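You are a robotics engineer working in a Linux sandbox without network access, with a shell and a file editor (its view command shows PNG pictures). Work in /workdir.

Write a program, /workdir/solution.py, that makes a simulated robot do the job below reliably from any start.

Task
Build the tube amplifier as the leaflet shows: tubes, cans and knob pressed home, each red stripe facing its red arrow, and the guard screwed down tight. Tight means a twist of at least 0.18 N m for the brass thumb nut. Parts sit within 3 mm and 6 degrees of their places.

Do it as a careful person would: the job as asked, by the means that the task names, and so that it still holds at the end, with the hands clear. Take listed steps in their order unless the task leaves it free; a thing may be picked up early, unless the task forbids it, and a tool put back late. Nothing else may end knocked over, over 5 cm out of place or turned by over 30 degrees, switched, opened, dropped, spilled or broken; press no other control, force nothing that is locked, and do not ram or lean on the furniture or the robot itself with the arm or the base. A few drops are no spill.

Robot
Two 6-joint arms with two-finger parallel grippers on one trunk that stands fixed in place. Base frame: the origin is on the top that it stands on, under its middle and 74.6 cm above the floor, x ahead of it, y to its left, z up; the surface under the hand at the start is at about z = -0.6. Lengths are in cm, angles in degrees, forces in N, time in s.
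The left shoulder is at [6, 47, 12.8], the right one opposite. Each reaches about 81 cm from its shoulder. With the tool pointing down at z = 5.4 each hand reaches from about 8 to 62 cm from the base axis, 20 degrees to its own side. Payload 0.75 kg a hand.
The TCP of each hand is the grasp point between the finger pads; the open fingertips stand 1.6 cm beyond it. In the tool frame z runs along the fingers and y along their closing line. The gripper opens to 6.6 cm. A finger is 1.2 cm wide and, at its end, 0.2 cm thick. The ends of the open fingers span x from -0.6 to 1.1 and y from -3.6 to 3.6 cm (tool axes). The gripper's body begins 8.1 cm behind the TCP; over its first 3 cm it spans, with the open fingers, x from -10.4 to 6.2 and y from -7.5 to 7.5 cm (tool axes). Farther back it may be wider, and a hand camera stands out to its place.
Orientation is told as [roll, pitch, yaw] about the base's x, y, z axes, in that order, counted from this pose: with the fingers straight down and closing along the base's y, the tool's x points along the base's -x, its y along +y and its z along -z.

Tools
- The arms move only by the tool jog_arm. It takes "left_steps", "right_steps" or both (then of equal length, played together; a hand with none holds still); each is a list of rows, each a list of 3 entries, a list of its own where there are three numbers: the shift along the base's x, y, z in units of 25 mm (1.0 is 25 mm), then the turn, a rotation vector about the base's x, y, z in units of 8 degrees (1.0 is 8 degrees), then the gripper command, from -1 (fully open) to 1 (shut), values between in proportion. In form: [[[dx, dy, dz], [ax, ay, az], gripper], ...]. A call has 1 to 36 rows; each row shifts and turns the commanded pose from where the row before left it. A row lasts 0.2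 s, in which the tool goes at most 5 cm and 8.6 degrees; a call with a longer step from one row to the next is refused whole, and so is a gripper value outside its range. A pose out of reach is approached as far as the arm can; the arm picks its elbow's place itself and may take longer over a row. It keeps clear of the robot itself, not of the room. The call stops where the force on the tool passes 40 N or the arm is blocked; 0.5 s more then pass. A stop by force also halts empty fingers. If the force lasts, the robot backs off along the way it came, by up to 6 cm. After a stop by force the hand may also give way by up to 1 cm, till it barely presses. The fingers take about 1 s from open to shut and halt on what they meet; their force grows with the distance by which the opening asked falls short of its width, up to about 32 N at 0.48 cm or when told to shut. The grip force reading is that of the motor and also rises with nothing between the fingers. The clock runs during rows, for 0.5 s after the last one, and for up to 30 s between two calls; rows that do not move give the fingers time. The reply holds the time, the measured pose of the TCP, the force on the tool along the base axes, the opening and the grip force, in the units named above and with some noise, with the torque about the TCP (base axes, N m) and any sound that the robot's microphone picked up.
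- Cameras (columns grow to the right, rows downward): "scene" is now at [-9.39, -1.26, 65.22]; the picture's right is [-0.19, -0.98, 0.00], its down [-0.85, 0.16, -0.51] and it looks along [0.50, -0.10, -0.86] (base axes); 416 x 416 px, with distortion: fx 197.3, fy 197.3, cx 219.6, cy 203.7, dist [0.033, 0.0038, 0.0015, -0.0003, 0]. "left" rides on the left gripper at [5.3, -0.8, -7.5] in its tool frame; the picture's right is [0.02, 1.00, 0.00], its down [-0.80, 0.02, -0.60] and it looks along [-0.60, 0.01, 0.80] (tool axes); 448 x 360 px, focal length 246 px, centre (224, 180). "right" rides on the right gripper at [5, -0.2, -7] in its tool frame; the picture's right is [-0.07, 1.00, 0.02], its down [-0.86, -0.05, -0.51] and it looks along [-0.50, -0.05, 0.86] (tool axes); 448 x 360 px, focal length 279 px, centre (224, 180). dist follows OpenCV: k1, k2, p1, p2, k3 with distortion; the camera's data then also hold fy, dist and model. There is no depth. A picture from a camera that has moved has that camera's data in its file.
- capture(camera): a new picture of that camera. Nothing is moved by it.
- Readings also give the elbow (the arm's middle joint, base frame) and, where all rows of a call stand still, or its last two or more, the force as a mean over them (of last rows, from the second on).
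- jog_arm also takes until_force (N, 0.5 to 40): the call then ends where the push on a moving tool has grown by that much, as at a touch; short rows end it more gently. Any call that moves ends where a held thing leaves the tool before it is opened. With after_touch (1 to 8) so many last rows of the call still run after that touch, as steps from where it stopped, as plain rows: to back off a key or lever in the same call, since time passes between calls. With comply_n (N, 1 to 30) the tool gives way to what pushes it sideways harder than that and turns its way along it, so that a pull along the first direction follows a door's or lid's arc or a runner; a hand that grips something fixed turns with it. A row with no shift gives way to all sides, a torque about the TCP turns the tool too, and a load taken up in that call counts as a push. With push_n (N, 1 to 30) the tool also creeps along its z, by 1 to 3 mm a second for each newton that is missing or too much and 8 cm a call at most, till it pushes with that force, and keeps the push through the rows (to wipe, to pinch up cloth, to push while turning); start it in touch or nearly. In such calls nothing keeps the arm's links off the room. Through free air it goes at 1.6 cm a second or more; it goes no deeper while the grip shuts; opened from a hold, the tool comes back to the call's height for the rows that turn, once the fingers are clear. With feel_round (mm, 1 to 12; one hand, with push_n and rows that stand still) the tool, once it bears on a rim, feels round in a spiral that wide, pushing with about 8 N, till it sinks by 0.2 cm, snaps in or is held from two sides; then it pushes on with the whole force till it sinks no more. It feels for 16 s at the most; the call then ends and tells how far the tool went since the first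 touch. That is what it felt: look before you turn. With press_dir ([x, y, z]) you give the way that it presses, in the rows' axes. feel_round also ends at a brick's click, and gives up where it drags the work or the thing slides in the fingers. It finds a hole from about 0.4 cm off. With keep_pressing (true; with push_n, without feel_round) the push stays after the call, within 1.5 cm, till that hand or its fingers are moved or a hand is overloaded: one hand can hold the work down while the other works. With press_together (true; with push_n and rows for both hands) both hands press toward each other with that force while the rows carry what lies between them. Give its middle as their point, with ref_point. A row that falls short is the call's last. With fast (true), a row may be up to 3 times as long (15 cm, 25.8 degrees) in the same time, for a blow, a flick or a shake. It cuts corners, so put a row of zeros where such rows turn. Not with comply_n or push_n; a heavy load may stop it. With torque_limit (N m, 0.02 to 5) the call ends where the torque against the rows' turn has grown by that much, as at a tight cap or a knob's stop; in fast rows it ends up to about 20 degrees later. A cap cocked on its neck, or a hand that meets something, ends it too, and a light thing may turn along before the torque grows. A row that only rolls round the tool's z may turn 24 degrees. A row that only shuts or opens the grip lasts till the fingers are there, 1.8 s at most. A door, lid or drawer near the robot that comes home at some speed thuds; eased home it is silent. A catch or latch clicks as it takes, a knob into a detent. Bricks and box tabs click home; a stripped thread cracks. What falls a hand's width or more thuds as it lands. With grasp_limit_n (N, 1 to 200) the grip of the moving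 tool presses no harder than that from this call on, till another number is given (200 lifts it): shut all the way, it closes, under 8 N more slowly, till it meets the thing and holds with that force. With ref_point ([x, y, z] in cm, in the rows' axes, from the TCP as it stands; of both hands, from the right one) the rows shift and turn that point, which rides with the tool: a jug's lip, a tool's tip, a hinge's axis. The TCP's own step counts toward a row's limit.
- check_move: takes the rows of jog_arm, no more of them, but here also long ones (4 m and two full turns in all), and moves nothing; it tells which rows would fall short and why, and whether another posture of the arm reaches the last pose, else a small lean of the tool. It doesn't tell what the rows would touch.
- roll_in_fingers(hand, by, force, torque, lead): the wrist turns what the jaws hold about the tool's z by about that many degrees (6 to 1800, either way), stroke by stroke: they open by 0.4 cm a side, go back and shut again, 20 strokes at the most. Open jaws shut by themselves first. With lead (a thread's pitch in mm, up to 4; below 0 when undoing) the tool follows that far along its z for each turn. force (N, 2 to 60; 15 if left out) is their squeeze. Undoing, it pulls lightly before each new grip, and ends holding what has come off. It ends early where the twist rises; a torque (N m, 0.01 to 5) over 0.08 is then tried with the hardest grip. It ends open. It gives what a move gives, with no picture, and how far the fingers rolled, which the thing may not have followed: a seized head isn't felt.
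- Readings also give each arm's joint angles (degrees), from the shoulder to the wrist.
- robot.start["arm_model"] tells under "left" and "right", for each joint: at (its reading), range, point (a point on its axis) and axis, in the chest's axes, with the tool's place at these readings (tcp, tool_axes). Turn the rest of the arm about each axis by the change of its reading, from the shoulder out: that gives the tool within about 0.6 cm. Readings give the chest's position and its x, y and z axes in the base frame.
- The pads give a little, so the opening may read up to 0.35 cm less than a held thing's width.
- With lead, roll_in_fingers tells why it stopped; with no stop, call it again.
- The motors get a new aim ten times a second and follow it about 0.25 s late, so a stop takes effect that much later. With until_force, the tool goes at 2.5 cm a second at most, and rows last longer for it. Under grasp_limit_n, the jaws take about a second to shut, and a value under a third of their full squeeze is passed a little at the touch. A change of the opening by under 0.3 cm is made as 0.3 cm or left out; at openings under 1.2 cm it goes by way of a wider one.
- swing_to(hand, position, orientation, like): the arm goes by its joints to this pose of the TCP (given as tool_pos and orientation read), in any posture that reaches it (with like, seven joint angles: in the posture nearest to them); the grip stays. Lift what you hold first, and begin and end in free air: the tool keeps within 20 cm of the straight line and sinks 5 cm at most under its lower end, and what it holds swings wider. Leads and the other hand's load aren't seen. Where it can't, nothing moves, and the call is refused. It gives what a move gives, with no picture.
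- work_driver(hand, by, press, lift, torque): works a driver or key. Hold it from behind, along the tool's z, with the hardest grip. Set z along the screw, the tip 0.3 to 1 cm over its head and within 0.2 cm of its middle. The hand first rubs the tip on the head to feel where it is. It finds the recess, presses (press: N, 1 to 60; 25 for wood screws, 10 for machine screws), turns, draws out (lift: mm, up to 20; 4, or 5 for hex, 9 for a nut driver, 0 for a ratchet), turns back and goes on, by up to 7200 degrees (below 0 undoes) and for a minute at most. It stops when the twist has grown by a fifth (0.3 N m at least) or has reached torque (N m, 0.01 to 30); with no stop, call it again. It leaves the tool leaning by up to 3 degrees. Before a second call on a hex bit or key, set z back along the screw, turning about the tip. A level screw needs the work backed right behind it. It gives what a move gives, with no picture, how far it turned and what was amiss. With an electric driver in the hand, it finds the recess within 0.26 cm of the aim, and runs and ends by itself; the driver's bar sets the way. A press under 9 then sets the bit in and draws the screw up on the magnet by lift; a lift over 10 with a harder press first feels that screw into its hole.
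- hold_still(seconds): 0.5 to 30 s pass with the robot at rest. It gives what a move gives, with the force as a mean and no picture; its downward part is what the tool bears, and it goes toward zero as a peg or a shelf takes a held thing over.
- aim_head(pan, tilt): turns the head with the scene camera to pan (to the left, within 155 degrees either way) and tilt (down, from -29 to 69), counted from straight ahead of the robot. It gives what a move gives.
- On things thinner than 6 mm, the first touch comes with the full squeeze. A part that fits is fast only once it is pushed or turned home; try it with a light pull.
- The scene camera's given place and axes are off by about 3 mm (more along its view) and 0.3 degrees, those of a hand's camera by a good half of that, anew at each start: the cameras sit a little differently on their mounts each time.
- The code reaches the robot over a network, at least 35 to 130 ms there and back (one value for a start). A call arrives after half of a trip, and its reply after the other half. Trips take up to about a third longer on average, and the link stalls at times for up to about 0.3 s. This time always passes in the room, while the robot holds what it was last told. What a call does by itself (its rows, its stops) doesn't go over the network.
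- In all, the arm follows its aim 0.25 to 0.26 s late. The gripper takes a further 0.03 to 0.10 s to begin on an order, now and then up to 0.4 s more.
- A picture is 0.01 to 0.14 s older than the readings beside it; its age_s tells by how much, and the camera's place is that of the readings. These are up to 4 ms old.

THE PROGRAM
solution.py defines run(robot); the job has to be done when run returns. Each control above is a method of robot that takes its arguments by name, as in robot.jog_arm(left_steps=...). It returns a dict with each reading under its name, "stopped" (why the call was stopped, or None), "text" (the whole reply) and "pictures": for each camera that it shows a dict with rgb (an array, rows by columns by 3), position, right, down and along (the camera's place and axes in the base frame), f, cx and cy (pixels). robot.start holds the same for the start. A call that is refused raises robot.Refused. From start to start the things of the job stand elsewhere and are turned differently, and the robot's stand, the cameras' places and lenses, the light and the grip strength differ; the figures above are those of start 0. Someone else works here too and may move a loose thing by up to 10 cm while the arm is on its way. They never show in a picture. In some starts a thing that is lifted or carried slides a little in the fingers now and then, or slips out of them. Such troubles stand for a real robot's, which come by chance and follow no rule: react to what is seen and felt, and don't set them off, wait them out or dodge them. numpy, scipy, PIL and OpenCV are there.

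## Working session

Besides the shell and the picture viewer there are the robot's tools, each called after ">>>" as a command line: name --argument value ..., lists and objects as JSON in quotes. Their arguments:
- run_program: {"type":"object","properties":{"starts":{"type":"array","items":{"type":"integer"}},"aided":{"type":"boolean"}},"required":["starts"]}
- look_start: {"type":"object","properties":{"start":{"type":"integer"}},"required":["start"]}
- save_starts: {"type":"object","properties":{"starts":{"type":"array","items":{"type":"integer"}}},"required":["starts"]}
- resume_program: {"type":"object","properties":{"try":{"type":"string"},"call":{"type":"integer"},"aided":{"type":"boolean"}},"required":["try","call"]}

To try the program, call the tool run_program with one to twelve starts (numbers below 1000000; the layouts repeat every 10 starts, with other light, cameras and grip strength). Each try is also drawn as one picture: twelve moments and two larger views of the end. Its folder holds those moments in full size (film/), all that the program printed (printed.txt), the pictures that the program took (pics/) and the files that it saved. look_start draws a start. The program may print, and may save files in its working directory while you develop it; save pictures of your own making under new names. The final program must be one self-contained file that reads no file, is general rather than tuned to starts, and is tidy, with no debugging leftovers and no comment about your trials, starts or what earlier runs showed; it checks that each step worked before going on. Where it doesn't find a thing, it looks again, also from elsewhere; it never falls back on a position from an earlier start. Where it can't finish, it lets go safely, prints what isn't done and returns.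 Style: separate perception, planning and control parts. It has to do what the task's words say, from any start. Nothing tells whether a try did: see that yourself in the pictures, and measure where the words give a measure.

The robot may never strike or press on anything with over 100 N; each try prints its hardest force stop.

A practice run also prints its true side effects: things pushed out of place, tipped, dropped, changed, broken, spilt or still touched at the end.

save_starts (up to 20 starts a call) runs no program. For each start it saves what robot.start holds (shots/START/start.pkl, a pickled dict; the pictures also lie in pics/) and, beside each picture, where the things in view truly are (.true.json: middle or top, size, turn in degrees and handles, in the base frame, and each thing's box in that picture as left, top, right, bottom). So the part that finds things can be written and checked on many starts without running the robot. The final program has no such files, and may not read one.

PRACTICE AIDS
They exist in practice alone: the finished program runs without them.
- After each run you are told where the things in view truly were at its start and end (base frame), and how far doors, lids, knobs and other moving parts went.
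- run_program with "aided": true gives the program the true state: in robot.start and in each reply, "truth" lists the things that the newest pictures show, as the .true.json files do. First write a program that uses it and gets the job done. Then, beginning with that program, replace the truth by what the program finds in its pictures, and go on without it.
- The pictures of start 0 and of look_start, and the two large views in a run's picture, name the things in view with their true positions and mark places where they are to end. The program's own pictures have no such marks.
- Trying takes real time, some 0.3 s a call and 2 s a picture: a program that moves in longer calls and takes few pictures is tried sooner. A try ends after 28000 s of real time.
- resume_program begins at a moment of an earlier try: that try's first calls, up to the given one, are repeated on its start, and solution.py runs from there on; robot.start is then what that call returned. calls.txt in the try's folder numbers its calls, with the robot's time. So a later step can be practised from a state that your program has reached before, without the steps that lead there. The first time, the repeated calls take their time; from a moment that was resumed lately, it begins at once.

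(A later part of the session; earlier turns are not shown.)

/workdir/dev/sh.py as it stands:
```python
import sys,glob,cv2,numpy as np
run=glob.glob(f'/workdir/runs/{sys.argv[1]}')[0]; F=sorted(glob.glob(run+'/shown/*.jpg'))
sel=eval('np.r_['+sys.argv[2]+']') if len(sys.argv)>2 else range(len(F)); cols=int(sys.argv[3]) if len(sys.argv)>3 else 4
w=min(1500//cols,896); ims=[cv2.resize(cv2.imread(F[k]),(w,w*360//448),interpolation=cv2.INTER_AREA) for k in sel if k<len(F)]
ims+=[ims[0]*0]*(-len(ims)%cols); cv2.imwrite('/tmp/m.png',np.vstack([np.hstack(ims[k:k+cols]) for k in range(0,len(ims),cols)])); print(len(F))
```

```bash
cd /workdir; cat src/52_grasps.py; for f in sb part lg; do echo "-- $f"; cat dev/$f.sh; done
```

```text
# ======================================================================================
# Planning: how a part gets from where it lies to its seat
# ======================================================================================

def grip_pose(point, lean, reach):
    """The tool in a part's frame, closing along y. It leans from above toward -x, and the
    fingertips reach so far beyond the point."""
    return shift_by(point) @ turn("y", 180 - lean) @ shift(-FINGER_MIDDLE, 0, reach - FINGER[0, 0])


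def reach_within(depth, lean):
    """How far fingers that lean may reach if no corner of them is to go deeper than this."""
    return (depth - 0.6 * abs(np.sin(np.radians(lean)))) / np.cos(np.radians(lean))


def grip_styles(kind, scale):
    """Ways to hold a part, apart from its symmetries: tool pose, width, how insecure the hold is,
    and how ill it suits the seating."""
    leans = np.array([-36, -26, -17, -9, 0, 9, 17, 26, 36])
    if kind is GUARD:
        return [(grip_pose([x, 0, 0.25], lean, reach), 2 * scale * GUARD.HALF_WIDTH, cost + (x / 7) ** 2,
                 (lean / 30) ** 2 + (x / 5) ** 2)
                for x in (-8, -4, 0, 4, 8) for lean in leans
                for reach, cost in ((1.0, 0.0), (reach_within(0.2, lean), 1.5 + abs(lean) / 6))]
    styles = []
    if kind.pins:
        top = max(z1 for z0, _, z1, _, _ in kind.bands() if z1 - z0 > 2)
        styles += [(top - 0.9, lean, 1.0, 0.0, (lean / 18) ** 2) for lean in leans]
        heights = [1.0, top - 0.9]
    elif kind is PILLAR:
        styles += [(9.5, lean, 1.0, 0.0, 1.0) for lean in leans]
        styles += [(height, side * lean, 1.1, 0.0, height / 9) for height in (3.5, 6.5)
                   for side in (-1, 1) for lean in (45, 60, 75)]
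        heights = [7.5]
    else:
        middle = kind.length / 2
        styles += [(middle, end + lean, reach_within(scale * middle - 0.35, lean), abs(lean) / 60,
                    np.inf if end else (lean / 18) ** 2) for end in (0, 180) for lean in leans]
        heights = [middle]
    for height, side in itertools.product(heights, (-90, 90)):
        depth = scale * kind.radius_at(height) - 0.3
        styles += [(height, side + lean, reach_within(depth, lean), 0.2 + abs(lean) / 60, np.inf)
                   for lean in (-32, -16, 0, 16, 32)]
        styles += [(height, side, 1.1, 0.0, np.inf), (height, side, 0.3, 1.2, np.inf)]
    return [(grip_pose(scale * height * Z, lean, reach), 2 * scale * kind.radius_at(height), cost, seating)
            for height, lean, reach, cost, seating in styles]


def shortfall(gaps, least, ample):
    """The cost of gaps: none where they are ample, boundless below the least."""
    return np.where(gaps < least, np.inf, np.clip((ample - gaps) / (ample - least), 0, 1) ** 2)


class Grips:
    """All the ways to hold one kind of part. Arrays have a row for each symmetry and a column
    for each style."""

    def __init__(self, kind, scale):
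        body = [solid.scaled(scale) for solid in kind.solids()]
        styles = [style for style in grip_styles(kind, scale) if clearance(carry(style[0], PALM_BALLS), body) > 0.3]
        poses, self.widths, self.costs, self.seating = map(np.array, zip(*styles))
        self.symmetries = sized(kind.symmetries(), scale)
        self.poses = self.symmetries[:, None] @ poses
        self.hand = hand_balls(self.widths.max() + 1.0)
        self.passing = np.array([self.passing_costs(pose).min(0) for pose in poses])

    def passing_costs(self, given):
        """What it costs the other hand to take over with each grip from the given one."""
        giver = carry(given, self.hand)
        gaps = []
        for poses in self.poses:
            taker = carry(poses, self.hand)
            apart = cdist(taker[..., :3].reshape(-1, 3), giver[:, :3]) - giver[:, 3]
            gaps.append((apart.min(1).reshape(len(poses), -1) - taker[..., 3]).min(1))
        crowding = shortfall(angle_between(axis_of(self.poses), axis_of(given)), 55, 90)
        return 2.0 + self.costs + crowding + 2 * shortfall(np.array(gaps), 0.25, 1.0)


Pick = namedtuple("Pick", "cost part arm grip opening")
Handover = namedtuple("Handover", "cost grip meeting")
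Placing = namedtuple("Placing", "cost pose")
Turning = namedtuple("Turning", "cost arm way opening")


def cheapest(options):
    return min(options, key=lambda option: option.cost, default=Placing(np.inf, None))


class Planner:
    """Chooses arms and grips by what they cost on the way to a seat."""

    BACK_OFF = shift(z=-5.5)
    SETTING_DOWN = 2.0
    # the hand's gap and the joints' slack at a seat; the usual ones allow for a grip that turns out otherwise
    USUAL_MARGINS, LEAST_MARGINS = (0.1, 4.0), (-0.15, -1.0)
    # how much wider than a part the fingers come down, how far to its side, and the risk of that
    APPROACHES = ((2.0, 0.0, 0.0), (1.0, 0.0, 0.5), (0.5, 0.0, 1.5), (1.0, 0.5, 2.0), (1.0, -0.5, 2.0),
                  (0.6, 0.65, 3.0), (0.6, -0.65, 3.0))

    def __init__(self, arms, world):
        self.arms, self.world = arms, world
        self.known_grips = {}
        spins = twist(np.pad(Rotation.random(500, 0).as_rotvec(degrees=True), ((0, 0), (3, 0))))
        self.midair = (shift(*grid([20, 27, 34], [-14, 0, 14], [9, 13, 18, 26]))[:, None] @ spins).reshape(-1, 4, 4)

    def grips(self, kind):
        if kind not in self.known_grips:
            self.known_grips[kind] = Grips(kind, self.world.scale)
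        return self.known_grips[kind]

    def way_costs(self, arm, stations, opening, solids, least, ample, slack=1.5):
        """What it costs the arm to pass through tool poses (first axis), by gaps and by joint limits."""
        q = arm.kinematics.joints(np.array(stations))
        costs = (shortfall(arm.kinematics.slack(q).min(0), slack, 14)
                 + shortfall(-np.nan_to_num(np.ptp(q, axis=0)[..., 3]), -70, -25))
        usable = np.isfinite(costs)
        gaps = Space(arm.kinematics, solids, opening).gaps(q[:, usable], ample).min(0)
        costs[usable] += shortfall(gaps, least, ample) + 0.15 * effort(q[0, usable] - PARKED)
        return costs

    def seating_costs(self, arm, part, seat, grips, gap, slack):
        """What it costs the arm to seat the part when it holds it with each of these grips."""
        tools = self.world.seat_pose(seat) @ grips
        stations = [shift(z=lift) @ tools for lift in np.linspace(0, seat.entry + 1.5, 3)] + [tools @ shift(z=-3)]
        opening = self.grips(part.kind).widths.max() + 0.8
        return 2 * self.way_costs(arm, stations, opening, self.world.obstacles(part), gap, 0.7, slack)

    def prospects(self, part, seat):
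        """For each arm and grip, the least cost from holding the part so to having it seated."""
        grips = self.grips(part.kind)
        for margins in (self.USUAL_MARGINS, self.LEAST_MARGINS):
            costs = {arm: grips.seating + self.seating_costs(arm, part, seat, grips.poses, *margins) for arm in self.arms}
            if np.isfinite(list(costs.values())).any():
                break
        for arm in () if part.kind.keyed and part.oriented else self.arms:
            costs[arm][:] = costs[arm].min(0)
        for giver, taker in [self.arms, self.arms[::-1]] * 2:
            ahead = costs[taker].min(0)
            costs[giver] = np.minimum(costs[giver], (grips.passing + ahead).min(1))
            if part.kind.squat:
                from_above = np.where(np.isfinite(grips.seating), 0, np.inf)
                costs[giver] = np.minimum(costs[giver], from_above + self.SETTING_DOWN + (ahead + grips.costs).min())
        return costs

    def picks(self, part, prospects):
        """Ways to take hold of a part where it rests, the best one first."""
        grips, world = self.grips(part.kind), self.world
        yielding = [other for other in world.parts if other is not part and other.yields]
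        firm, soft = world.obstacles(part, *yielding), [solid for other in yielding for solid in world.shape_of(other)]
        picks = []
        for (room, aside, risk), arm in itertools.product(self.APPROACHES, self.arms):
            if cheapest(picks).cost < risk + min(costs.min() for costs in prospects.values()):
                break
            opening, holds = grips.widths.max() + room, grips.poses @ shift(y=aside)
            tools = part.pose @ holds
            stations = np.array([tools, tools @ shift(z=-1.5), tools @ self.BACK_OFF, shift(z=3) @ tools])
            tipping = 4 * np.maximum(np.abs(tools[..., 2, 1]) - 0.13, 0)
            cramped = np.maximum(18.5 - norm((apply(tools, -7 * Z) - arm.kinematics.shoulder)[..., :2]), 0)
            costs = self.way_costs(arm, stations, opening, firm, -0.12, 0.4)
            costs += prospects[arm] + grips.costs + tipping + 1.5 * cramped + risk
            for index in map(tuple, np.argwhere(costs < costs.min() + 6)):
                brushing = 0.5 - clearance(carry(stations[:2, *index], hand_balls(opening)), soft, 0.5).min()
                picks.append(Pick(costs[index] + 4 * brushing, part, arm, holds[index], opening))
        return sorted(picks, key=lambda pick: pick.cost)

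    def seatings(self, arm, seat):
        """The poses in its seat into which the arm can bring what it holds, however it is turned there."""
        part, grips = arm.load, self.grips(arm.load.kind)
        misfits = untwist((inverse(grips.poses) @ arm.grip).reshape(-1, 4, 4)) / [1, 1, 1, 12, 12, 12]
        style = np.argmin(norm(misfits)) % len(grips.costs)
        costs = grips.seating[style] + self.seating_costs(arm, part, seat, grips.symmetries @ arm.grip, *self.LEAST_MARGINS)
        return [Placing(*entry) for entry in zip(costs, self.world.seat_pose(seat) @ grips.symmetries)]

    def seating(self, arm, seat):
        """The best pose in its seat for what the arm holds. The first one has the stripe at the arrow."""
        return cheapest(self.seatings(arm, seat)[:1 if arm.load.oriented else None])

    def pressing(self, part):
        """The best arm and pose for pressing on a part in its seat. A tube's dome is taken between the
        fingertips; on a flat top their lowest corners bear, on a line through its middle."""
        domed = bool(part.kind.wires)
        top, opening = self.world.scale * (part.kind.length - 0.15 * domed) * Z, 0.8 if domed else 1.3
        holds = np.concatenate([turn("z", np.arange(0, 360, 15)) @ grip_pose(top, lean, 0)
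                                @ shift(-0.1 - (0 if domed else 0.5 * np.sign(lean))) for lean in range(-30, 31, 5)])
        stations = [self.world.seat_pose(part.seat) @ holds @ shift(z=-back) for back in (0, 1.5, 3.5)]
        options = []
        for arm in self.arms:
            outward = unit((origin(part.pose) - arm.kinematics.shoulder) * [1, 1, 0])
            costs = (2 * self.way_costs(arm, stations, opening, self.world.obstacles(part), 0.1, 0.7)
                     + (angle_between(axis_of(stations[0]), -Z) / 18) ** 2 + 0.4 * (stations[0][:, :3, 1] @ outward) ** 2)
            options.append(Pick(costs.min(), part, arm, holds[np.argmin(costs)], opening))
        return cheapest(options)

    def roomier_side(self, arm, tool, offset):
        """The offset or its opposite: the one by which the hand has more room to be moved aside."""
        q = arm.kinematics.joints(shift_by([offset, -offset]) @ tool)
        gaps = Space(arm.kinematics, self.world.obstacles(arm.load), arm.opening).gaps(np.nan_to_num(q), 1.0)
        return (offset, -offset)[np.argmax(np.minimum(gaps, arm.kinematics.slack(q) / 5))]

    def stroke(self, part, arm, q, opening):
        """The longest clockwise turn of the wrist round a part for which there is room and in which the
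        pads stay nearly upright: its joint angles on the way."""
        way = np.tile(q, (65, 1))
        way[:, 5] = arm.kinematics.offset[5] + arm.kinematics.side * np.linspace(-160, 160, len(way))
        tools = arm.kinematics.tool(way)
        skew = np.abs(angle_between(tools[:, :3, 1], Z) - 90)
        free = Space(arm.kinematics, self.world.obstacles(part), opening).gaps(way, 0.3) > 0.1
        free &= (skew < max(5, 0.45 * skew.max())) & (np.arange(len(way)) < 60)
        runs = np.split(np.arange(len(way)), np.flatnonzero(~free))
        return way[max((run[free[run]] for run in runs), key=len)[-55:]]

    def turning(self, part):
        """The arm and grip, as upright as can be, with which the wrist turns a part in its seat."""
        opening, top = self.grips(part.kind).widths.max() + 0.9, self.world.scale * part.kind.length
        places = shift(*grid([0, -0.2, 0.2], [0, -0.2, 0.2], [0, 0.8])) @ self.world.seat_pose(part.seat)
        for lean in np.arange(0, 25, 1.5):
            depth = 1.0 - 0.012 * lean
            holds = (shift(z=top - depth / 2) @ turn("z", np.arange(0, 360, 15)) @ turn("y", 180 - lean)
                     @ shift(z=depth / 2 - FINGER[0, 0]))
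            options = []
            for arm in self.arms:
                q = arm.kinematics.joints(places[:, None] @ holds)
                slack = arm.kinematics.slack(q * (1 - Arm.ROLL)).min(0)
                way = self.stroke(part, arm, q[0, np.argmax(slack)], opening) if slack.max() > -0.3 else []
                if len(way) > 8:
                    options.append(Turning(-slack.max(), arm, way, opening))
            if options:
                return cheapest(options)
        raise Setback(f"no hand can turn the {part.kind.name}")

    def resting_places(self, arm):
        """Poses on free, level ground at which the arm can leave what it holds, the best one first."""
        part, world = arm.load, self.world
        symmetries = self.grips(part.kind).symmetries
        attitudes = np.concatenate([sized(poses[0], world.scale) @ symmetries for _, poses in part.kind.attitudes()])
        attitude = attitudes[np.argmin(axis_of(attitudes @ arm.grip)[:, 2])]
        body = landmarks(part.kind, world.scale, attitude)
        if part.kind is GUARD:
            attitude = shift(z=-body[:, 2].min()) @ attitude
        spots = free_spots(world, (29, 0), (12, 44), [part], 2.0)
        poses = shift_by(spots)[:, None] @ turn("z", np.arange(0, 360, 30)) @ attitude
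        rim = apply(poses @ inverse(attitude), body + unit(body - body[0]))
        level = np.abs(world.ground(rim) - spots[:, None, None, 2]).max(-1) < 0.1
        poses = poses[level]
        room = clearance(carry(poses, world.balls_of(part)), STAND + world.fixtures()[2:] + world.shapes(part), 4.0)
        stations = [poses @ arm.grip, poses @ arm.grip @ self.BACK_OFF]
        costs = (3 * shortfall(room, 0.5, 4.0)
                 + self.way_costs(arm, stations, arm.opening + 1.2, world.obstacles(part), -0.9, 0.3)
                 + np.max([norm(origin(poses) - other.kinematics.shoulder) for other in self.arms], 0) / 8)
        return [Placing(costs[k], poses[k]) for k in np.argsort(costs)[:np.isfinite(costs).sum()]]

    def setting_down(self, arm, prospects):
        """The best place to leave the held part for a new grip, by what it costs from there on."""
        part, held_at, options = arm.load, arm.load.pose, []
        for place in self.resting_places(arm):
            if len(options) < 3 and all(norm(origin(place.pose - other.pose)) > 5 for other in options):
                part.pose = place.pose
                options.append(Placing(self.SETTING_DOWN + cheapest(self.picks(part, prospects)).cost, place.pose))
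        part.pose = held_at
        return cheapest(options)

    def meeting(self, giver, taker, grip):
        """The cheapest pose of the part, low over the open table, at which both hands can hold it."""
        part = giver.load
        poses = self.midair @ shift_by(-origin(grip))
        costs = origin(poses @ grip)[:, 2] / 12
        holds = ((giver, giver.grip), (taker, grip))
        for arm, hold in holds:
            q = arm.kinematics.joints(poses @ hold)
            costs += shortfall(arm.kinematics.slack(q), 6, 25) + 0.4 * effort(np.nan_to_num(q - PARKED))
        order = np.argsort(costs)[:min(np.isfinite(costs).sum(), 700)]
        poses, costs = poses[order], costs[order]
        solids = self.world.obstacles(part)
        for arm, hold in holds:
            costs += self.way_costs(arm, [poses @ hold, poses @ hold @ self.BACK_OFF], 5.0, solids, 1.7, 3.0)
        return cheapest(map(Placing, costs + self.holding_costs(giver, poses), poses))

    def holding_costs(self, arm, poses):
        """How ill poses suit the held part, by its room and by what its hand's camera has behind it."""
        part, world = arm.load, self.world
        middles = apply(poses, landmarks(part.kind, world.scale, np.eye(4))[0])
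        return (shortfall(clearance(carry(poses, world.balls_of(part)), world.obstacles(part)), 2.0, 3.0)
                + 0.7 * world.clutter(middles, unit(origin(poses @ arm.grip @ arm.mount) - middles)))

    def showing(self, arm, sides, shunned):
        """The best pose, away from the shunned places, in which to show the held part to the other hand's
        camera. One of the sides, given in the tool's frame, is to face upward before a plain backdrop."""
        part, world = arm.load, self.world
        poses = self.midair @ shift_by(-landmarks(part.kind, world.scale, np.eye(4))[0])
        q = arm.kinematics.joints(poses @ arm.grip)
        watcher = next(other for other in self.arms if other is not arm)
        options = []
        for side in sides:
            ways = (poses @ arm.grip)[:, :3, :3] @ side
            usable = (ways[:, 2] > 0.5) & (arm.kinematics.slack(q) > 5)
            middles, ways, shown = origin(self.midair[usable]), ways[usable], poses[usable]
            costs = (self.way_costs(arm, [shown @ arm.grip], arm.opening, world.obstacles(part), 1.7, 3.0)
                     + self.holding_costs(arm, shown) + 1.5 * world.clutter(middles, ways) + middles[:, 2] / 12
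                     + 0.3 * effort(q[usable] - arm.q) - 0.5 * dot(ways, unit(watcher.kinematics.shoulder - middles)))
            costs += sum(3 * np.exp(-(norm(middles - place) / 10) ** 2) for place in shunned)
            options += map(Placing, costs, shown)
        return cheapest(options)

    def handover(self, giver, taker, ahead):
        """The best way to pass the part on, by what each of the taker's grips costs from there on."""
        grips = self.grips(giver.load.kind)
        costs = (grips.passing_costs(giver.grip) + ahead).ravel()
        options = []
        for index in np.argsort(costs)[:min(np.isfinite(costs).sum(), 40)]:
            grip = grips.poses.reshape(-1, 4, 4)[index]
            extra, meeting = self.meeting(giver, taker, grip)
            if np.isfinite(extra):
                options.append(Handover(costs[index] + 0.3 * extra, grip, meeting))
            if len(options) == 5:
                break
        return cheapest(options)


class HoleSearch:
    """Where to feel for a hole next, counted from where it is thought to be."""

    def __init__(self):
        self.spots = np.column_stack(grid(np.linspace(-0.5, 0.5, 21), np.linspace(-0.5, 0.5, 21), [0.0]))
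        self.chances = (1 + (norm(self.spots) / 0.22) ** 2) ** -2
        self.hits = np.exp(-(cdist(self.spots, self.spots) / 0.14) ** 2)

    def next_offset(self):
        return shift_by(self.spots[np.argmax(self.hits @ self.chances)])

    def rule_out(self, touch):
        self.chances *= 1 - 0.9 * np.exp(-(norm((self.spots - touch)[:, :2]) / 0.16) ** 2)
-- sb
#!/bin/sh
for d in /workdir/runs/$1_start*; do echo "--- $(basename $d)"; grep -E '^(==|SETBACK|END|Trace|rss)' $d/log.txt | sed "s/'//g; s/^SETBACK/  !/; s/^== \(.*\) \([0-9]*\) \([0-9]*\)\.[0-9] \([0-9]*\)$/\1@\2,\3s/; s/thumb //; s/ tube//; s/ by//" | awk '/^  !/{printf "\n%s\n",$0; next}{printf "%s | ",$0}' | grep -v '^$' | cut -c1-${2:-330}; done
-- part
#!/bin/sh
# run, seat regex, width
/workdir/dev/lg.sh $1 ${3:-150} | awk "/^== /{p=0} /^== $2/{p=1} p" | grep -v "^ chassis\|^ dip\|^ at \|^ hover"
-- lg
#!/bin/sh
sed 's/  */ /g; s/\[ /[/g; s/ \]/]/g; s/\([^0-9]\)0\.\([0-9]\)/\1.\2/g' /workdir/runs/$1/log.txt | cut -c1-${2:-260}
```

```bash
cd /workdir; sh dev/lg.sh 028_start33 200 | grep -n "^==\|chassis\|#\|SETBACK" | awk '{print}' | sed 's/ chassis \[[^]]*\]//' | awk -F'C\\[' '{if ($2!="") {split($2,a," W"); if (a[1]!=last) {print; last=a[1]}} else print}' | cut -c1-220 | head -70
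```

```text
3:== can C1 98 173.2 0
4: 1.0 259 C[37.6, 17.2] -92.0 W[37.5 17. 5.2] -92.5
37: .95 87 C[37.7, 17.2] -92.0 W[37.5 17. 5.2] -92.5
42:== can C2 219 419.9 16
43: 1.0 275 C[37.6, 17.2] -92.0 W[37.5 17. 5.2] -92.5
69:== large tube V2 312 582.8 27
122:== large tube V3 467 835.4 41
123: .97 216 C[37.7, 17.2] -92.0 W[37.5 17. 5.2] -92.5
160:== small tube V1 574 1035.5 55
161: .91 147 C[37.6, 17.2] -92.0 W[37.5 17. 5.2] -92.5
191:== small tube V4 665 1201.3 67
194: # 675 check 11 left hand would fall short: row 10, 11 (row 10: the arm would meet the robot's body; short by .7 cm and .0 degrees; no clear posture reaches the last pose from here; it does with the t
195: # 676 check 8 left hand would fall short: row 7, 8 (row 7: the arm would meet the robot's body; short by .6 cm and .0 degrees; no clear posture reaches the last pose from here; it does with the tool 
196: # 677 check 7 left hand would fall short: row 7 (row 7: the arm would meet the robot's body; short by .9 cm and .0 degrees; no clear posture reaches the last pose from here; it does with the tool tur
197: # 678 check 11 left hand would fall short: row 10, 11 (row 10: the arm would meet the robot's body; short by .7 cm and .0 degrees; no clear posture reaches the last pose from here; it does with the t
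200: # 684 jog_arm 1227.5 stopped in row 8 (left hand): the force on the tool passed its limit at 40 N (the readings are from after the stop); the commanded pose is now the measured one
201:SETBACK 684 70 the left arm could not go straight to its goal ['bring', 'pick_up', 'grasp', 'glide']
202: .16 144 C[39.0, 17.6] -94.0 W[37.5 17. 5.2] -92.5
205: # 703 check 7 left hand would fall short: row 7 (row 7: the arm would meet the robot's body; short by .7 cm and .0 degrees; no clear posture reaches the last pose from here; it does with the tool tur
206: # 704 check 30 left hand would fall short: row 30 (row 30: the arm would meet the robot's body; short by .8 cm and .0 degrees; no clear posture reaches the last pose from here; it does with the tool 
207: # 705 check 9 left hand would fall short: row 8, 9 (row 8: the arm would meet the robot's body; short by .6 cm and .0 degrees; no clear posture reaches the last pose from here; it does with the tool 
208: # 706 check 7 left hand would fall short: row 7 (row 7: the arm would meet the robot's body; short by .7 cm and .0 degrees; no clear posture reaches the last pose from here; it does with the tool tur
209: # 707 check 7 left hand would fall short: row 6, 7 (row 6: the arm would meet the robot's body; short by .5 cm and .0 degrees; no clear posture reaches the last pose from here; it does with the tool 
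210: # 708 check 8 left hand would fall short: row 6, 7, 8 (row 6: the arm would meet the robot's body; short by 1.5 cm and 1.0 degrees; no clear posture reaches the last pose from here)
211: # 709 check 9 left hand would fall short: row 8, 9 (row 8: the arm would meet the robot's body; short by .6 cm and .0 degrees; no clear posture reaches the last pose from here; it does with the tool 
212: # 710 check 30 left hand would fall short: row 30 (row 30: the arm would meet the robot's body; short by .8 cm and .0 degrees; no clear posture reaches the last pose from here; it does with the tool 
213: # 711 check 8 left hand would fall short: row 6, 7, 8 (row 6: the arm would meet the robot's body; short by 1.5 cm and 1.0 degrees; no clear posture reaches the last pose from here)
214: # 712 check 30 left hand would fall short: row 28, 29, 30 (row 28: the arm would meet the robot's body; short by 1.6 cm and 1.0 degrees; no clear posture reaches the last pose from here)
215: # 713 check 7 left hand would fall short: row 5, 6, 7 (row 5: the arm would meet the robot's body; short by .7 cm and .0 degrees; no clear posture reaches the last pose from here)
238:== knob 787 1388.8 79
261:== pillar by V1 858 1492.8 85
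271:SETBACK 896 91 the fingers did not shut on the pillar ['bring', 'pick_up', 'grasp']
293:== pillar by V4 981 1712.6 103
305:SETBACK 1173 107 no pillar was found ['bring', 'pick_up', 'choose']
315:SETBACK 1389 107 no pillar was found ['bring', 'pick_up', 'choose']
325:SETBACK 1603 107 no pillar was found ['bring', 'pick_up', 'choose']
341:SETBACK 1828 115 no pillar was found ['bring', 'pick_up', 'choose']
```

```bash
cd /workdir; sh dev/lg.sh 028_start33 200 | sed -n '191,304p' | grep -v "# .* check\|dip\|hover" | cut -c1-180; sh dev/part.sh 028_start43 "small tube V" 180 | grep -v "# .* check" | head -60; cat src/22_robot.py src/50_routes.py
```

```text
== small tube V4 665 1201.3 67
 chassis [.01 -0. 0. .01 .02 .02] .9 175 C[37.6, 17.2] -92.0 W[37.5 17. 5.2] -92.5
 confirm .95 [-.06 .05 -.08] 3
 pick 9.5 left 122@[-.4,-.1,.7] 2.5 [19.14 54.99 .46]
 take: off [.02 .01 -0. .02 -.21 -.05] 1.22
 # 684 jog_arm 1227.5 stopped in row 8 (left hand): the force on the tool passed its limit at 40 N (the readings are from after the stop); the commanded pose is now the measured on
SETBACK 684 70 the left arm could not go straight to its goal ['bring', 'pick_up', 'grasp', 'glide']
 chassis [-.3 .04 .01 0. .01 .02] .16 144 C[39.0, 17.6] -94.0 W[37.5 17. 5.2] -92.5
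 chassis again (array([-.51, 1.28, -.03, -0. , 0. , -1.89]), np.float64(.87), 410) C[39.0, 17.6] -94.0 W[37.5 17. 5.2] -92.5
 confirm .8 [-0. .02 .01] 0
 pick 10.6 left 90@[-.6,-.4,1.0] 3.0 [19.15 54.98 .46]
 take: off [-.01 -.02 -0. -.08 .02 .26] 1.09
 at [.02 .16 -.2 -.25 -.28 .18]
 shut 1.89 33.3
 seating cost inf
 pass 7.2 26@[-.0,.0,3.4] [26.34 2.96 6.62]
 hold 113 [-.13 .01 .07 0. .53 -.14] .15 .22 .61 2 err [.1 0. .2 .7] [-.1 0. .2 .2]
 take: off [-.04 .15 -.01 -.09 .04 0.] .0
 at [-.07 .08 -.05 -.18 -.11 .22]
 shut 1.89 33.8
 hold 116 [.03 -0. -.07 0. .17 -0.] 1.06 1.19 .0 2 err [0. 0. -0. .2] [.1 0. -.1 .1]
 seating cost 3.9
 chassis [.01 -.01 -0. 0. -0. -.09] .85 41 C[39.0, 17.6] -94.0 W[38.8 17.5 5.2] -94.4
 rim [.8 .17 .96] T[.7 .2 .9] t1 y51
 felt True [-.03 .05 .25] T[-.1 .1 .2] t1 y52
 pushed [.03 .03 .09] T[-.1 .1 .1] t0 y52
 released T[-.1 .1 .1] t0 y52
== knob 787 1388.8 79
 chassis [-.04 -.01 -0. .03 .03 -.11] .89 99 C[39.0, 17.6] -94.0 W[38.8 17.5 5.2] -94.4
 confirm 1.05 [.01 -0. -.05] 1
 pick .4 left 0@[-.0,.0,1.4] 4.9 [16.02 31.56 -.54]
 take: off [0. .03 -.01 -.03 -.07 .05] 1.06
 at [-.02 -.06 .02 -.03 .03 .1]
 shut 2.79 32.9
 hold 123 [.03 .01 -.04 -.03 -.84 0.] .66 .66 1 err [-0. .1 -.1 .3] [0. .1 -.1 .5]
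 seating cost .3
 chassis [-.04 -0. .01 -0. .01 -.01] .6 15 C[39.0, 17.6] -94.0 W[38.8 17.5 5.2] -94.4
 hold 124 [-.01 0. .01 0. .25 0.] .67 .72 1 err [-.1 -0. -.1 -.8] [-.1 -0. -.1 -.9]
 rim [-.02 -.66 1.16] T[-.1 -.7 1.] t0 y128
 felt False [-.07 -.03 1.] T[-.1 -.1 .9] t0 y128
 felt True [0. .06 .21] T[-.1 0. .1] t2 y129
 pushed [.02 .03 .07] T[-.1 0. 0.] t1 y129
 released T[-.1 0. 0.] t0 y129
== pillar by V1 858 1492.8 85
 chassis [-.04 .03 -.02 .02 .01 -.14] .9 130 C[39.0, 17.6] -94.0 W[38.8 17.5 5.2] -94.4
 confirm .7 [-.19 -.27 .08] 6
 pick .8 left 45@[.1,-.0,3.3] 3.4 [38.73 -2.32 .47]
 take: off [.05 .16 .02 .03 0. -.23] .16
 confirm .57 [-.07 -0. .01] 0
 pick .8 left 45@[.1,-.0,3.3] 3.4 [38.66 -2.32 .48]
 take: off [.09 .21 .03 -.25 .12 1.02] .15
 at [-.06 .06 -.06 .22 -.09 -.02]
 shut .0 25.7
SETBACK 896 91 the fingers did not shut on the pillar ['bring', 'pick_up', 'grasp']
 chassis [-.03 .01 -0. .01 .03 -.1] .85 130 C[39.0, 17.6] -94.0 W[38.8 17.5 5.2] -94.4
 confirm .0 [2.08 -1.72 .13] 28
 search [(np.float64(.33), [46.2, 2.9, 5.9]), (np.float64(.28), [26.1, -.5, .7]), (np.float64(.15), [39.5, 6.9, 5.3])]
 confirm .93 [.24 -.3 .16] 3
 pick .8 left 45@[.0,-.0,3.3] 3.4 [43.77 -11.14 .37]
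 take: off [-.2 -.11 -.07 -.06 .02 .36] .41
 at [-.01 .01 .01 -.14 -.15 .11]
 shut 1.32 33.2
 hold 141 [.22 -.02 .09 -.1 -.35 -.1] .9 .9 .33 2 err [-.2 -0. -.1 -.2] [0. -.1 0. .1]
 seating cost .6
 chassis [-.02 .02 0. 0. -0. -.02] .89 18 C[39.0, 17.6] -94.0 W[38.8 17.5 5.2] -94.4
 rim [-.17 .07 12.37] T[-.3 .2 12.3] t1 y-123
 felt True [.08 .1 10.62] T[.1 .2 10.5] t1 y-123
 hold 144 [-.07 .04 .09 .24 .13 .23] .11 .12 .43 2 err [.1 -.1 -0. .3] [0. -.1 .1 -0.]
 pushed [.03 .07 .44] T[-.1 .1 .3] t0 y-123
 released T[-0. .1 0.] t0 y-123
 confirm 1.07 [.04 0. -.05] 0
 misfit [.04 -.05 .1] T[-0. .1 0.] t0 y-123
== pillar by V4 981 1712.6 103
 chassis [-.03 -.01 -.01 .03 .04 -.08] .83 122 C[39.0, 17.6] -94.0 W[38.8 17.5 5.2] -94.4
 confirm .27 [.69 1.56 -.95] 17
 search [(np.float64(.12), [40.9, 15.8, 5.5]), (np.float64(.1), [41.6, 7.0, 5.2]), (np.float64(.09), [39.4, 17.2, 5.6])]
cal [.1 .2 -.8 .3 -1.1 2.1 1.2 .3] [-0. .2 -.4 -.2 .4 .6 .5 -3.5] 6.59 C[39.0, 17.6] -94.0 W[38.8 17.5 5.4] -94.5
found [('thu', [15, -8, 0], 1.16), ('gua', [23, -7, 2], .9), ('thu', [14, 8, 0], .78)]
cal [0. .1 -.5 .2 -.5 2.1 .6 .5] [-0. .1 -.4 -.2 .4 .7 .5 -3.4] 7.79 C[39.0, 17.6] -94.0 W[38.8 17.5 5.3] -94.6
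found [('thu', [15, -8, 0], 1.29), ('thu', [14, 8, -1], 1.03), ('gua', [23, -7, 2], .96), ('pil', [37, 17, 5], .3)]
 confirm .0 [1.07 -1.23 -.01] 16
 search [(np.float64(.12), [51.0, 19.5, 1.1]), (np.float64(.08), [31.9, 22.5, 5.0]), (np.float64(.08), [41.5, 26.0, 4.9])]
cal [0. 0. -.5 .2 -.4 2.1 .6 .6] [-0. .1 -.4 -.2 .4 .7 .5 -3.4] 7.07 C[39.0, 17.6] -94.0 W[38.8 17.5 5.3] -94.6
found [('thu', [15, -8, -1], 1.12), ('thu', [14, 8, -1], 1.09), ('gua', [23, -7, 2], .99)]
== small tube V1 540 955.9 55
 confirm .65 [-.09 -.03 -.24] 3
 pick 5.4 left 90@[-.3,.0,3.4] 4.0 [23.64 25.26 1.4]
 take: off [.01 -.02 .01 -.14 .03 .4] .77
 shut 1.9 24.5
 seating cost inf
 pass 5.9 106@[.4,-.0,.9] [28.09 .93 18.21]
 hold 93 [-.18 -.01 .06 -0. 1.99 -.13] .96 .97 .38 2 err [.2 -0. .1 -.3] [-0. -0. .2 -1.1]
 take: off [0. -.07 -0. -.03 -.06 .13] .0
 shut 1.93 25.5
 seating cost inf
 pass 3.0 0@[.0,.0,3.4] [19.89 -4.02 13.12]
 hold 96 [.02 -0. .1 -0. .36 0.] .6 .62 .12 2 err [.1 .1 -.1 1.] [.1 .1 0. 1.3]
 take: off [.04 -.05 .01 -.04 -.01 .06] .08
 shut 1.9 24.9
 hold 99 [-.09 0. -.15 -0. .35 0.] .13 .2 .0 2 err [.1 -.1 0. -1.2] [0. -.1 -.1 -1.5]
 seating cost .3
 rim [.61 -.03 1.04] T[.6 -0. .9] t2 y73
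 felt True [-.05 0. .4] T[-0. -0. .3] t1 y73
 pushed [-.03 .04 .15] T[-0. -0. .1] t0 y74
 released T[-0. -0. .1] t0 y75
== small tube V4 641 1123.9 67
cal [-0. 0. -.5 .1 -.3 2.1 .4 .7] [-.1 .1 -.4 -.3 .4 .8 .5 -3.5] .4 C[37.6, 17.1] -92.0 W[37.5 17. 5.2] -92.6
found [('thu', [14, 8, -1], 1.17), ('kno', [16, 32, 0], 1.11), ('pil', [40, -3, 0], 1.07), ('gua', [23, -8, 2], 1.03), ('thu', [15, -9, 0], 1.03), ('pil', [43, -11, 0], .83), ('sma
 confirm .68 [3.66 -2.13 .31] 176
 pick 9.3 left 122@[-.4,-.1,.7] 2.5 [19.15 54.99 .51]
 take: off [.01 .01 .02 -.01 -.08 .04] .68
 # 713 jog_arm 1237.0 stopped in row 2 (left hand): the force on the tool passed its limit at 58 N (the readings are from after the stop); the commanded pose is now the measured on
SETBACK 714 70 the fingers did not get round the small tube ['bring', 'pick_up', 'grasp']
 confirm .65 [.06 .15 -.01] 0
 pick 9.9 left 90@[-.6,-.4,1.0] 3.0 [19.2 55.15 .49]
 take: off [.03 .01 0. -.08 .06 .24] .86
 shut 1.9 25.2
 seating cost inf
 pass 6.4 26@[-.0,.0,3.4] [35.09 -10.43 8.03]
 hold 127 [-.16 .01 .06 -.01 1.45 .07] .36 .37 .37 2 err [.2 .1 -0. .7] [0. .1 0. -.4]
 take: off [-.02 -.06 -.01 -0. .06 -.14] .17
 shut 1.9 25.1
 hold 130 [-.19 -0. .55 0. -.51 -0.] .0 .0 .0 2 err [.1 .1 .1 .3] [-.1 .1 .6 .6]
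 hold 132 [-.24 0. .53 -0. .11 0.] .0 .04 .0 2 err [-0. 0. .1 .1] [-.2 0. .6 0.]
 hold 134 [.11 0. -.09 -0. -.62 0.] .55 .75 .0 2 err [0. -0. -0. .4] [.1 -0. -.1 .4]
 seating cost 3.7
 rim [.72 -0. 1.] T[.7 -.1 .9] t1 y73
 felt True [.03 -.01 .3] T[.1 -0. .3] t0 y73
 # 812 jog_arm 1392.3 stopped in row 6 (right hand): the force on the tool passed its limit at 40 N (the readings are from after the stop); the commanded pose is now the measured o
 pushed [.09 .1 .16] T[0. -0. .1] t1 y73
 released T[0. -0. .1] t0 y73
 confirm .05 [.09 -.01 -.01] 8
SETBACK 822 85 the small tube V4 is not in its seat ['secure', 'press_home', 'rests_well']
 confirm .22 [.01 -.08 -.41] 1
 confirm .23 [.05 -.03 -.01] 1
 misfit [.13 -.12 1.46] T[0. -0. .1] t0 y73
 top left 0@[.0,.1,6.2] [-.03 .13 0.]
 # 866 jog_arm 1473.0 stopped in row 3 (left hand): the force on the tool passed its limit at 40 N (the readings are from after the stop); the commanded pose is now the measured on
 pressed T[0. .1 .1] t0 y74
 confirm .04 [.17 .08 -.22] 7
SETBACK 873 91 the small tube V4 is not in its seat ['secure', 'press_home', 'rests_well']
 confirm .0 [.31 .02 -.22] 11
 search [(np.float64(.0), [39.7, 8.5, 6.3]), (np.float64(.0), [48.2, 5.3, 1.7]), (np.float64(.0), [32.3, 7.2, 6.0])]
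cal [-0. 0. -.5 .1 -.3 2.1 .4 .7] [-.1 .1 -.4 -.3 .4 .8 .5 -3.5] .44 C[37.7, 17.0] -92.0 W[37.5 17. 5.3] -92.6
# ======================================================================================
# Models: the robot
# ======================================================================================

FULL_OPENING = 6.6
PARKED = np.array([0.0, -25.0, 95.0, 0.0, 100.0, 0.0])
# cross-sections of a finger in the tool frame: z, least and greatest x, thickness
FINGER = np.array([[1.6, -0.2, 1.0, 0.25], [0.0, -0.8, 1.4, 0.8], [-2.0, -1.6, 2.0, 1.65],
                   [-4.6, -2.7, 2.8, 2.6], [-7.5, -2.0, 2.0, 2.6]])
FINGER_MIDDLE = 0.3
# balls (x, y, z, radius) that cover a link with some room to spare
PALM_BALLS = np.array([[x, y, -10.0, 2.4] for x in (-1.1, 1.1) for y in (-6.3, -3.8, -1.3, 1.3, 3.8, 6.3)]
                      + [[5.0, -0.4, -8.2, 2.0], [-4.5, 0, -11.5, 2.6], [-8.2, -1.1, -11.2, 3.2],
                         [-8.2, 1.1, -11.2, 3.2], [0, 0, -13.0, 4.6], [0, 0, -17.0, 4.6], [0, 0, -20.0, 4.6]])
PALM = box([-10.4, -7.5, -14], [6.5, 7.5, -7])
FOREARM_BALLS = np.array([[0, 0, z, 4.6] for z in np.arange(0.0, 27.0, 4.3)])


def finger_corners(opening, side):
    return np.array([[x, side * (opening / 2 + y), z]
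                     for z, low, high, thickness in FINGER[:4] for x in (low, high) for y in (0, thickness)])


def finger_balls(opening):
    balls = []
    for z in (1.42, 1.0, 0.45, -0.25, -1.2, -2.4, -4.2, -6.2):
        low, high, thickness = (np.interp(-z, -FINGER[:, 0], FINGER[:, k]) for k in (1, 2, 3))
        radius = thickness / 2
        balls += [[x, side * (opening / 2 + radius), z, radius * 1.1] for side in (-1, 1)
                  for x in np.linspace(low + radius * 0.8, high - radius * 0.8, 3)]
    return np.array(balls)


def hand_balls(opening):
    return np.concatenate([finger_balls(opening), PALM_BALLS])


def arm_solids(kinematics, q):
    """A roomy hull of an arm, for the other one to keep clear of."""
    _, upper, fore, _, wrist, tool = kinematics.links(q)
    hand = [box([-4, -7.5, -7], [4, 7.5, 3]), PALM.grown(1.0)]
    return [beam(origin(upper), origin(fore), 7), beam(origin(fore), origin(wrist), 5.5),
            beam(origin(wrist), apply(tool, -12 * Z), 5.5)] + [solid.moved(tool) for solid in hand]


# the head's post and the turrets of the arms
STAND = [post(-2, 0, 7, -2, 5), post(-3, 0, 7, 5, 80)] + [
    solid for y in (-47, 47) for solid in (post(6, y, 9.0, -2, 2.2), post(6, y, 7.5, 0, 17))]
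# ======================================================================================
# Planning: free ways and viewpoints for an arm
# ======================================================================================

JOINT_EFFORT = np.array([1.2, 1.2, 1.0, 0.6, 0.7, 0.45]) / 100


def effort(change):
    return norm(change * JOINT_EFFORT)


class Space:
    """The room that an arm has, with its fingers at some opening and perhaps a load in them."""

    def __init__(self, kinematics, solids, opening, load=None):
        self.kinematics, self.solids = kinematics, solids
        self.hand = hand_balls(opening) if load is None else np.concatenate([hand_balls(opening), load])

    def gaps(self, q, enough=3.0):
        links = self.kinematics.links(q)
        balls = np.concatenate([carry(links[5], self.hand), carry(links[2], FOREARM_BALLS)], -2)
        return clearance(balls, self.solids, enough)

    def detours(self, start, goal, count, rng):
        """Postures to go by: above either end, and scattered about the direct way."""
        ends = self.kinematics.tool(np.array([start, goal]))
        raised = [shift(z=height) @ ends @ shift(z=-back) for height, back in ((5, 0), (12, 0), (0, 6), (6, 10))]
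        between = start + rng.uniform(0, 1, (count, 1)).round(1) * (goal - start)
        scatter = (rng.normal(0, 1, (count, 6)) * [15, 10, 15, 20, 20, 15] - [0, 25, 0, 0, 0, 0])
        q = np.concatenate([self.kinematics.joints(np.concatenate(raised)),
                            between + scatter * rng.uniform(0.2, 1 + count / 200, (count, 1))])
        return q[self.kinematics.slack(q) > 0]

    def route(self, start, goal):
        """Joint waypoints from start to goal that keep as wide a margin as can be, or None. Near the
        ends, where the gap may be smaller, the way has to lead out into the open."""
        ends = origin(self.kinematics.tool(np.array([start, goal])))
        end_gaps = self.gaps(np.array([start, goal]))

        def free(q, margin):
            away = norm(origin(self.kinematics.tool(q))[:, None] - ends)
            return self.gaps(q) >= np.minimum((end_gaps - 0.25 + 0.1 * margin * away).min(1), margin)

        rng = np.random.default_rng(0)
        for count, margin in ((40, 1.6), (150, 1.6), (300, 0.9), (400, 0.5)):
            nodes = self.detours(start, goal, count, rng)
            nodes = np.concatenate([[start, goal], nodes[free(nodes, margin)]])
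            lengths = effort(nodes[:, None] - nodes) + 0.08
            checked = set()
            for _ in range(3 * count):
                before = dijkstra(lengths, indices=1, return_predecessors=True)[1]
                if before[0] < 0:
                    break
                way = [0]
                while way[-1] != 1:
                    way.append(before[way[-1]])
                for a, b in set(zip(way, way[1:])) - checked:
                    if not free(np.linspace(nodes[a], nodes[b], int(60 * lengths[a, b])), margin).all():
                        lengths[a, b] = lengths[b, a] = np.inf
                        break
                    checked.add((a, b))
                else:
                    return nodes[way[1:]]
        return None

    def viewpoints(self, mount, target, distances, slants, squint=12):
        """Postures in which the hand's camera sees the target past the fingers, and the ways from the
        target to the camera. Slants are counted from straight above, the squint from the fingers' direction."""
        azimuth, slant, distance, roll = grid(np.arange(0, 360, 20), slants, distances, np.arange(0, 360, 30))
        gazes = (shift_by(target) @ turn("z", azimuth) @ turn("y", 180 - slant) @ shift(z=-distance)
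                 @ turn("z", roll))
        q = self.kinematics.joints(gazes @ turn("y", squint) @ shift_by(-origin(mount)))
        usable = (self.kinematics.slack(q) > 4) & (q[:, 2] > 30)
        for solid in self.solids:
            if solid.distance(target) > 0.2:
                usable &= ~solid.hides(origin(gazes), target)
        usable[usable] = self.gaps(q[usable]) > 2.0
        return q[usable], origin(gazes[usable]) - target
```

```bash
cd /workdir; python3 dev/sh.py 028_start33 67:73 3
```

```text
117
```

View /tmp/m.png

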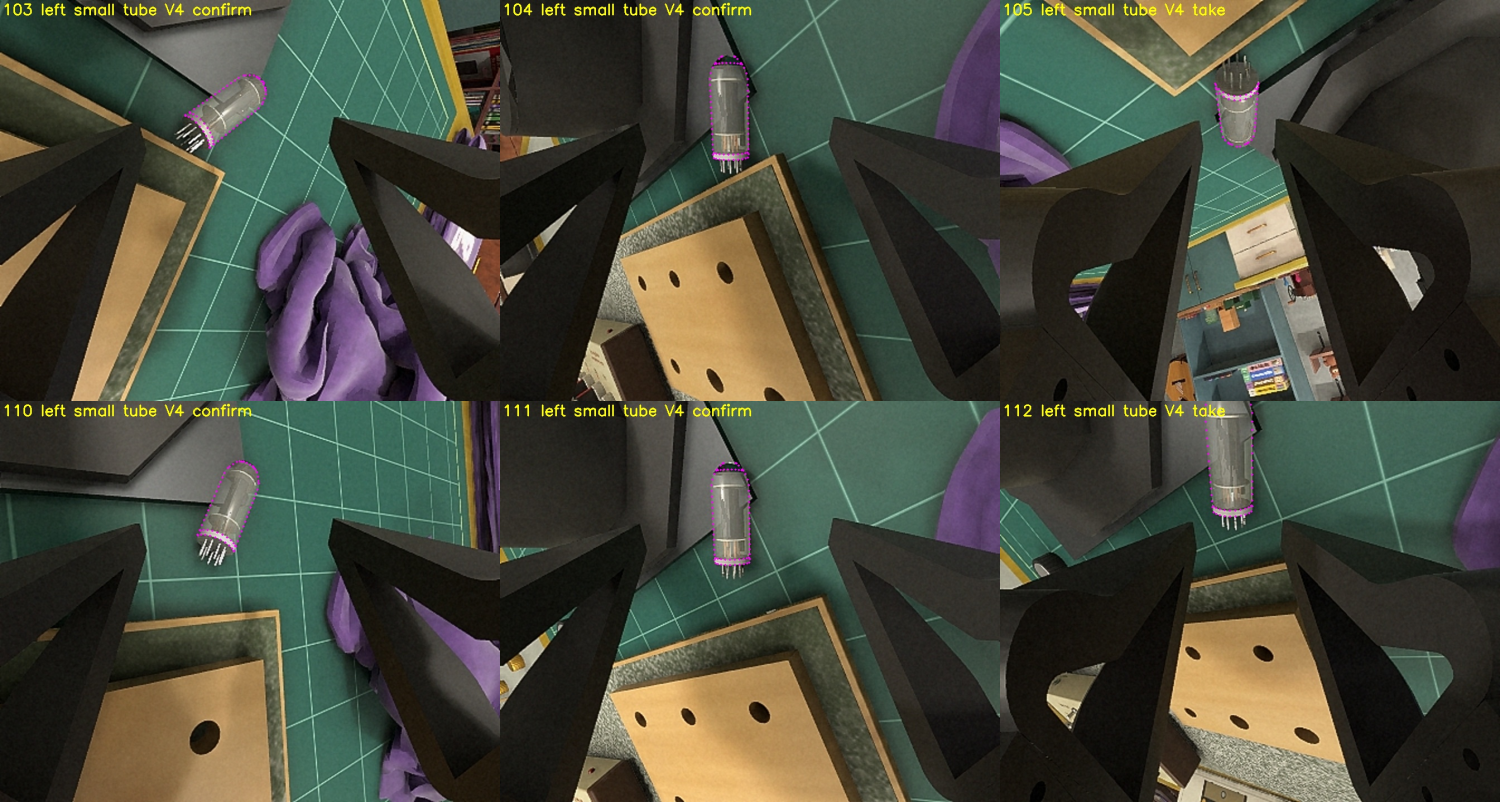

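```bash
cd /workdir; ls runs/028_start33 | head -20; sed -n 678,690p runs/028_start33/calls.txt | cut -c1-200; cat dev/off.py | head -50
```

```text
calls.txt
film
film.png
log.txt
pics
printed.txt
shown
solution.py
views
678 1215.3 s check_move
679 1215.4 s check_move
680 1215.5 s check_move
681 1223.3 s jog_arm
682 1223.4 s capture
683 1225.3 s jog_arm
684 1227.5 s jog_arm
685 1227.7 s check_move
686 1233.5 s jog_arm
687 1233.5 s capture
688 1233.7 s check_move
689 1235.1 s jog_arm
690 1235.2 s capture
"""offline: A = load(run, view index) -> Assembly with the arms where they were; V(run, k) -> View"""
import sys,os,pickle
os.makedirs('/tmp/mock',exist_ok=True); os.chdir('/tmp/mock')
exec(open('/workdir/dev/lib.py').read()); exec(open('/workdir/dev/util.py').read())
del print
def log(*a): print(*a)
def show(*a): pass
class R0:
    class Refused(Exception): pass
    def __init__(s): s.start=pickle.load(open('/workdir/shots/0/start.pkl','rb')); s.p=s.start['pictures']; s.ch=None; s.truth=[]; s.n=s.clock=0
    def capture(s,camera): return dict(pictures=s.p)
def raw(run,k): return pickle.load(open(f'/workdir/runs/{run}/views/{k:03d}.pkl','rb'))
def load(run,k):
    v=raw(run,k); R=R0(); R.truth=v['truth']; hold=Arm.hold; held=[]; Arm.hold=lambda a,p:held.append((a,p))
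    A=restore(R,f'/workdir/runs/{run}/views/{k:03d}.pkl'); Arm.hold=hold
    a=A.rig.arms[v['hand']]; o=A.rig.other(a); a.motors=v['motors']; a.opening=a.asked_opening=v['opening']; o.motors=o.kinematics.joints(v['other'])-o.kinematics.offset
    for arm,p in held: arm.hold(p); arm.opening=min(arm.opening,2*getattr(p.kind,'radius',2)*A.world.scale)
    return A
def V(run,k):
    v=raw(run,k); w=View(dict(rgb=v['rgb'],f=v['f'],cx=v['c'][0],cy=v['c'][1]),v['pose'],v['gains']); w.index=k
    w.clear=np.unpackbits(v['clear'])[:w.clear.size].reshape(w.clear.shape); w.screens=[Solid(*s) for s in v['screens']]; return w
```

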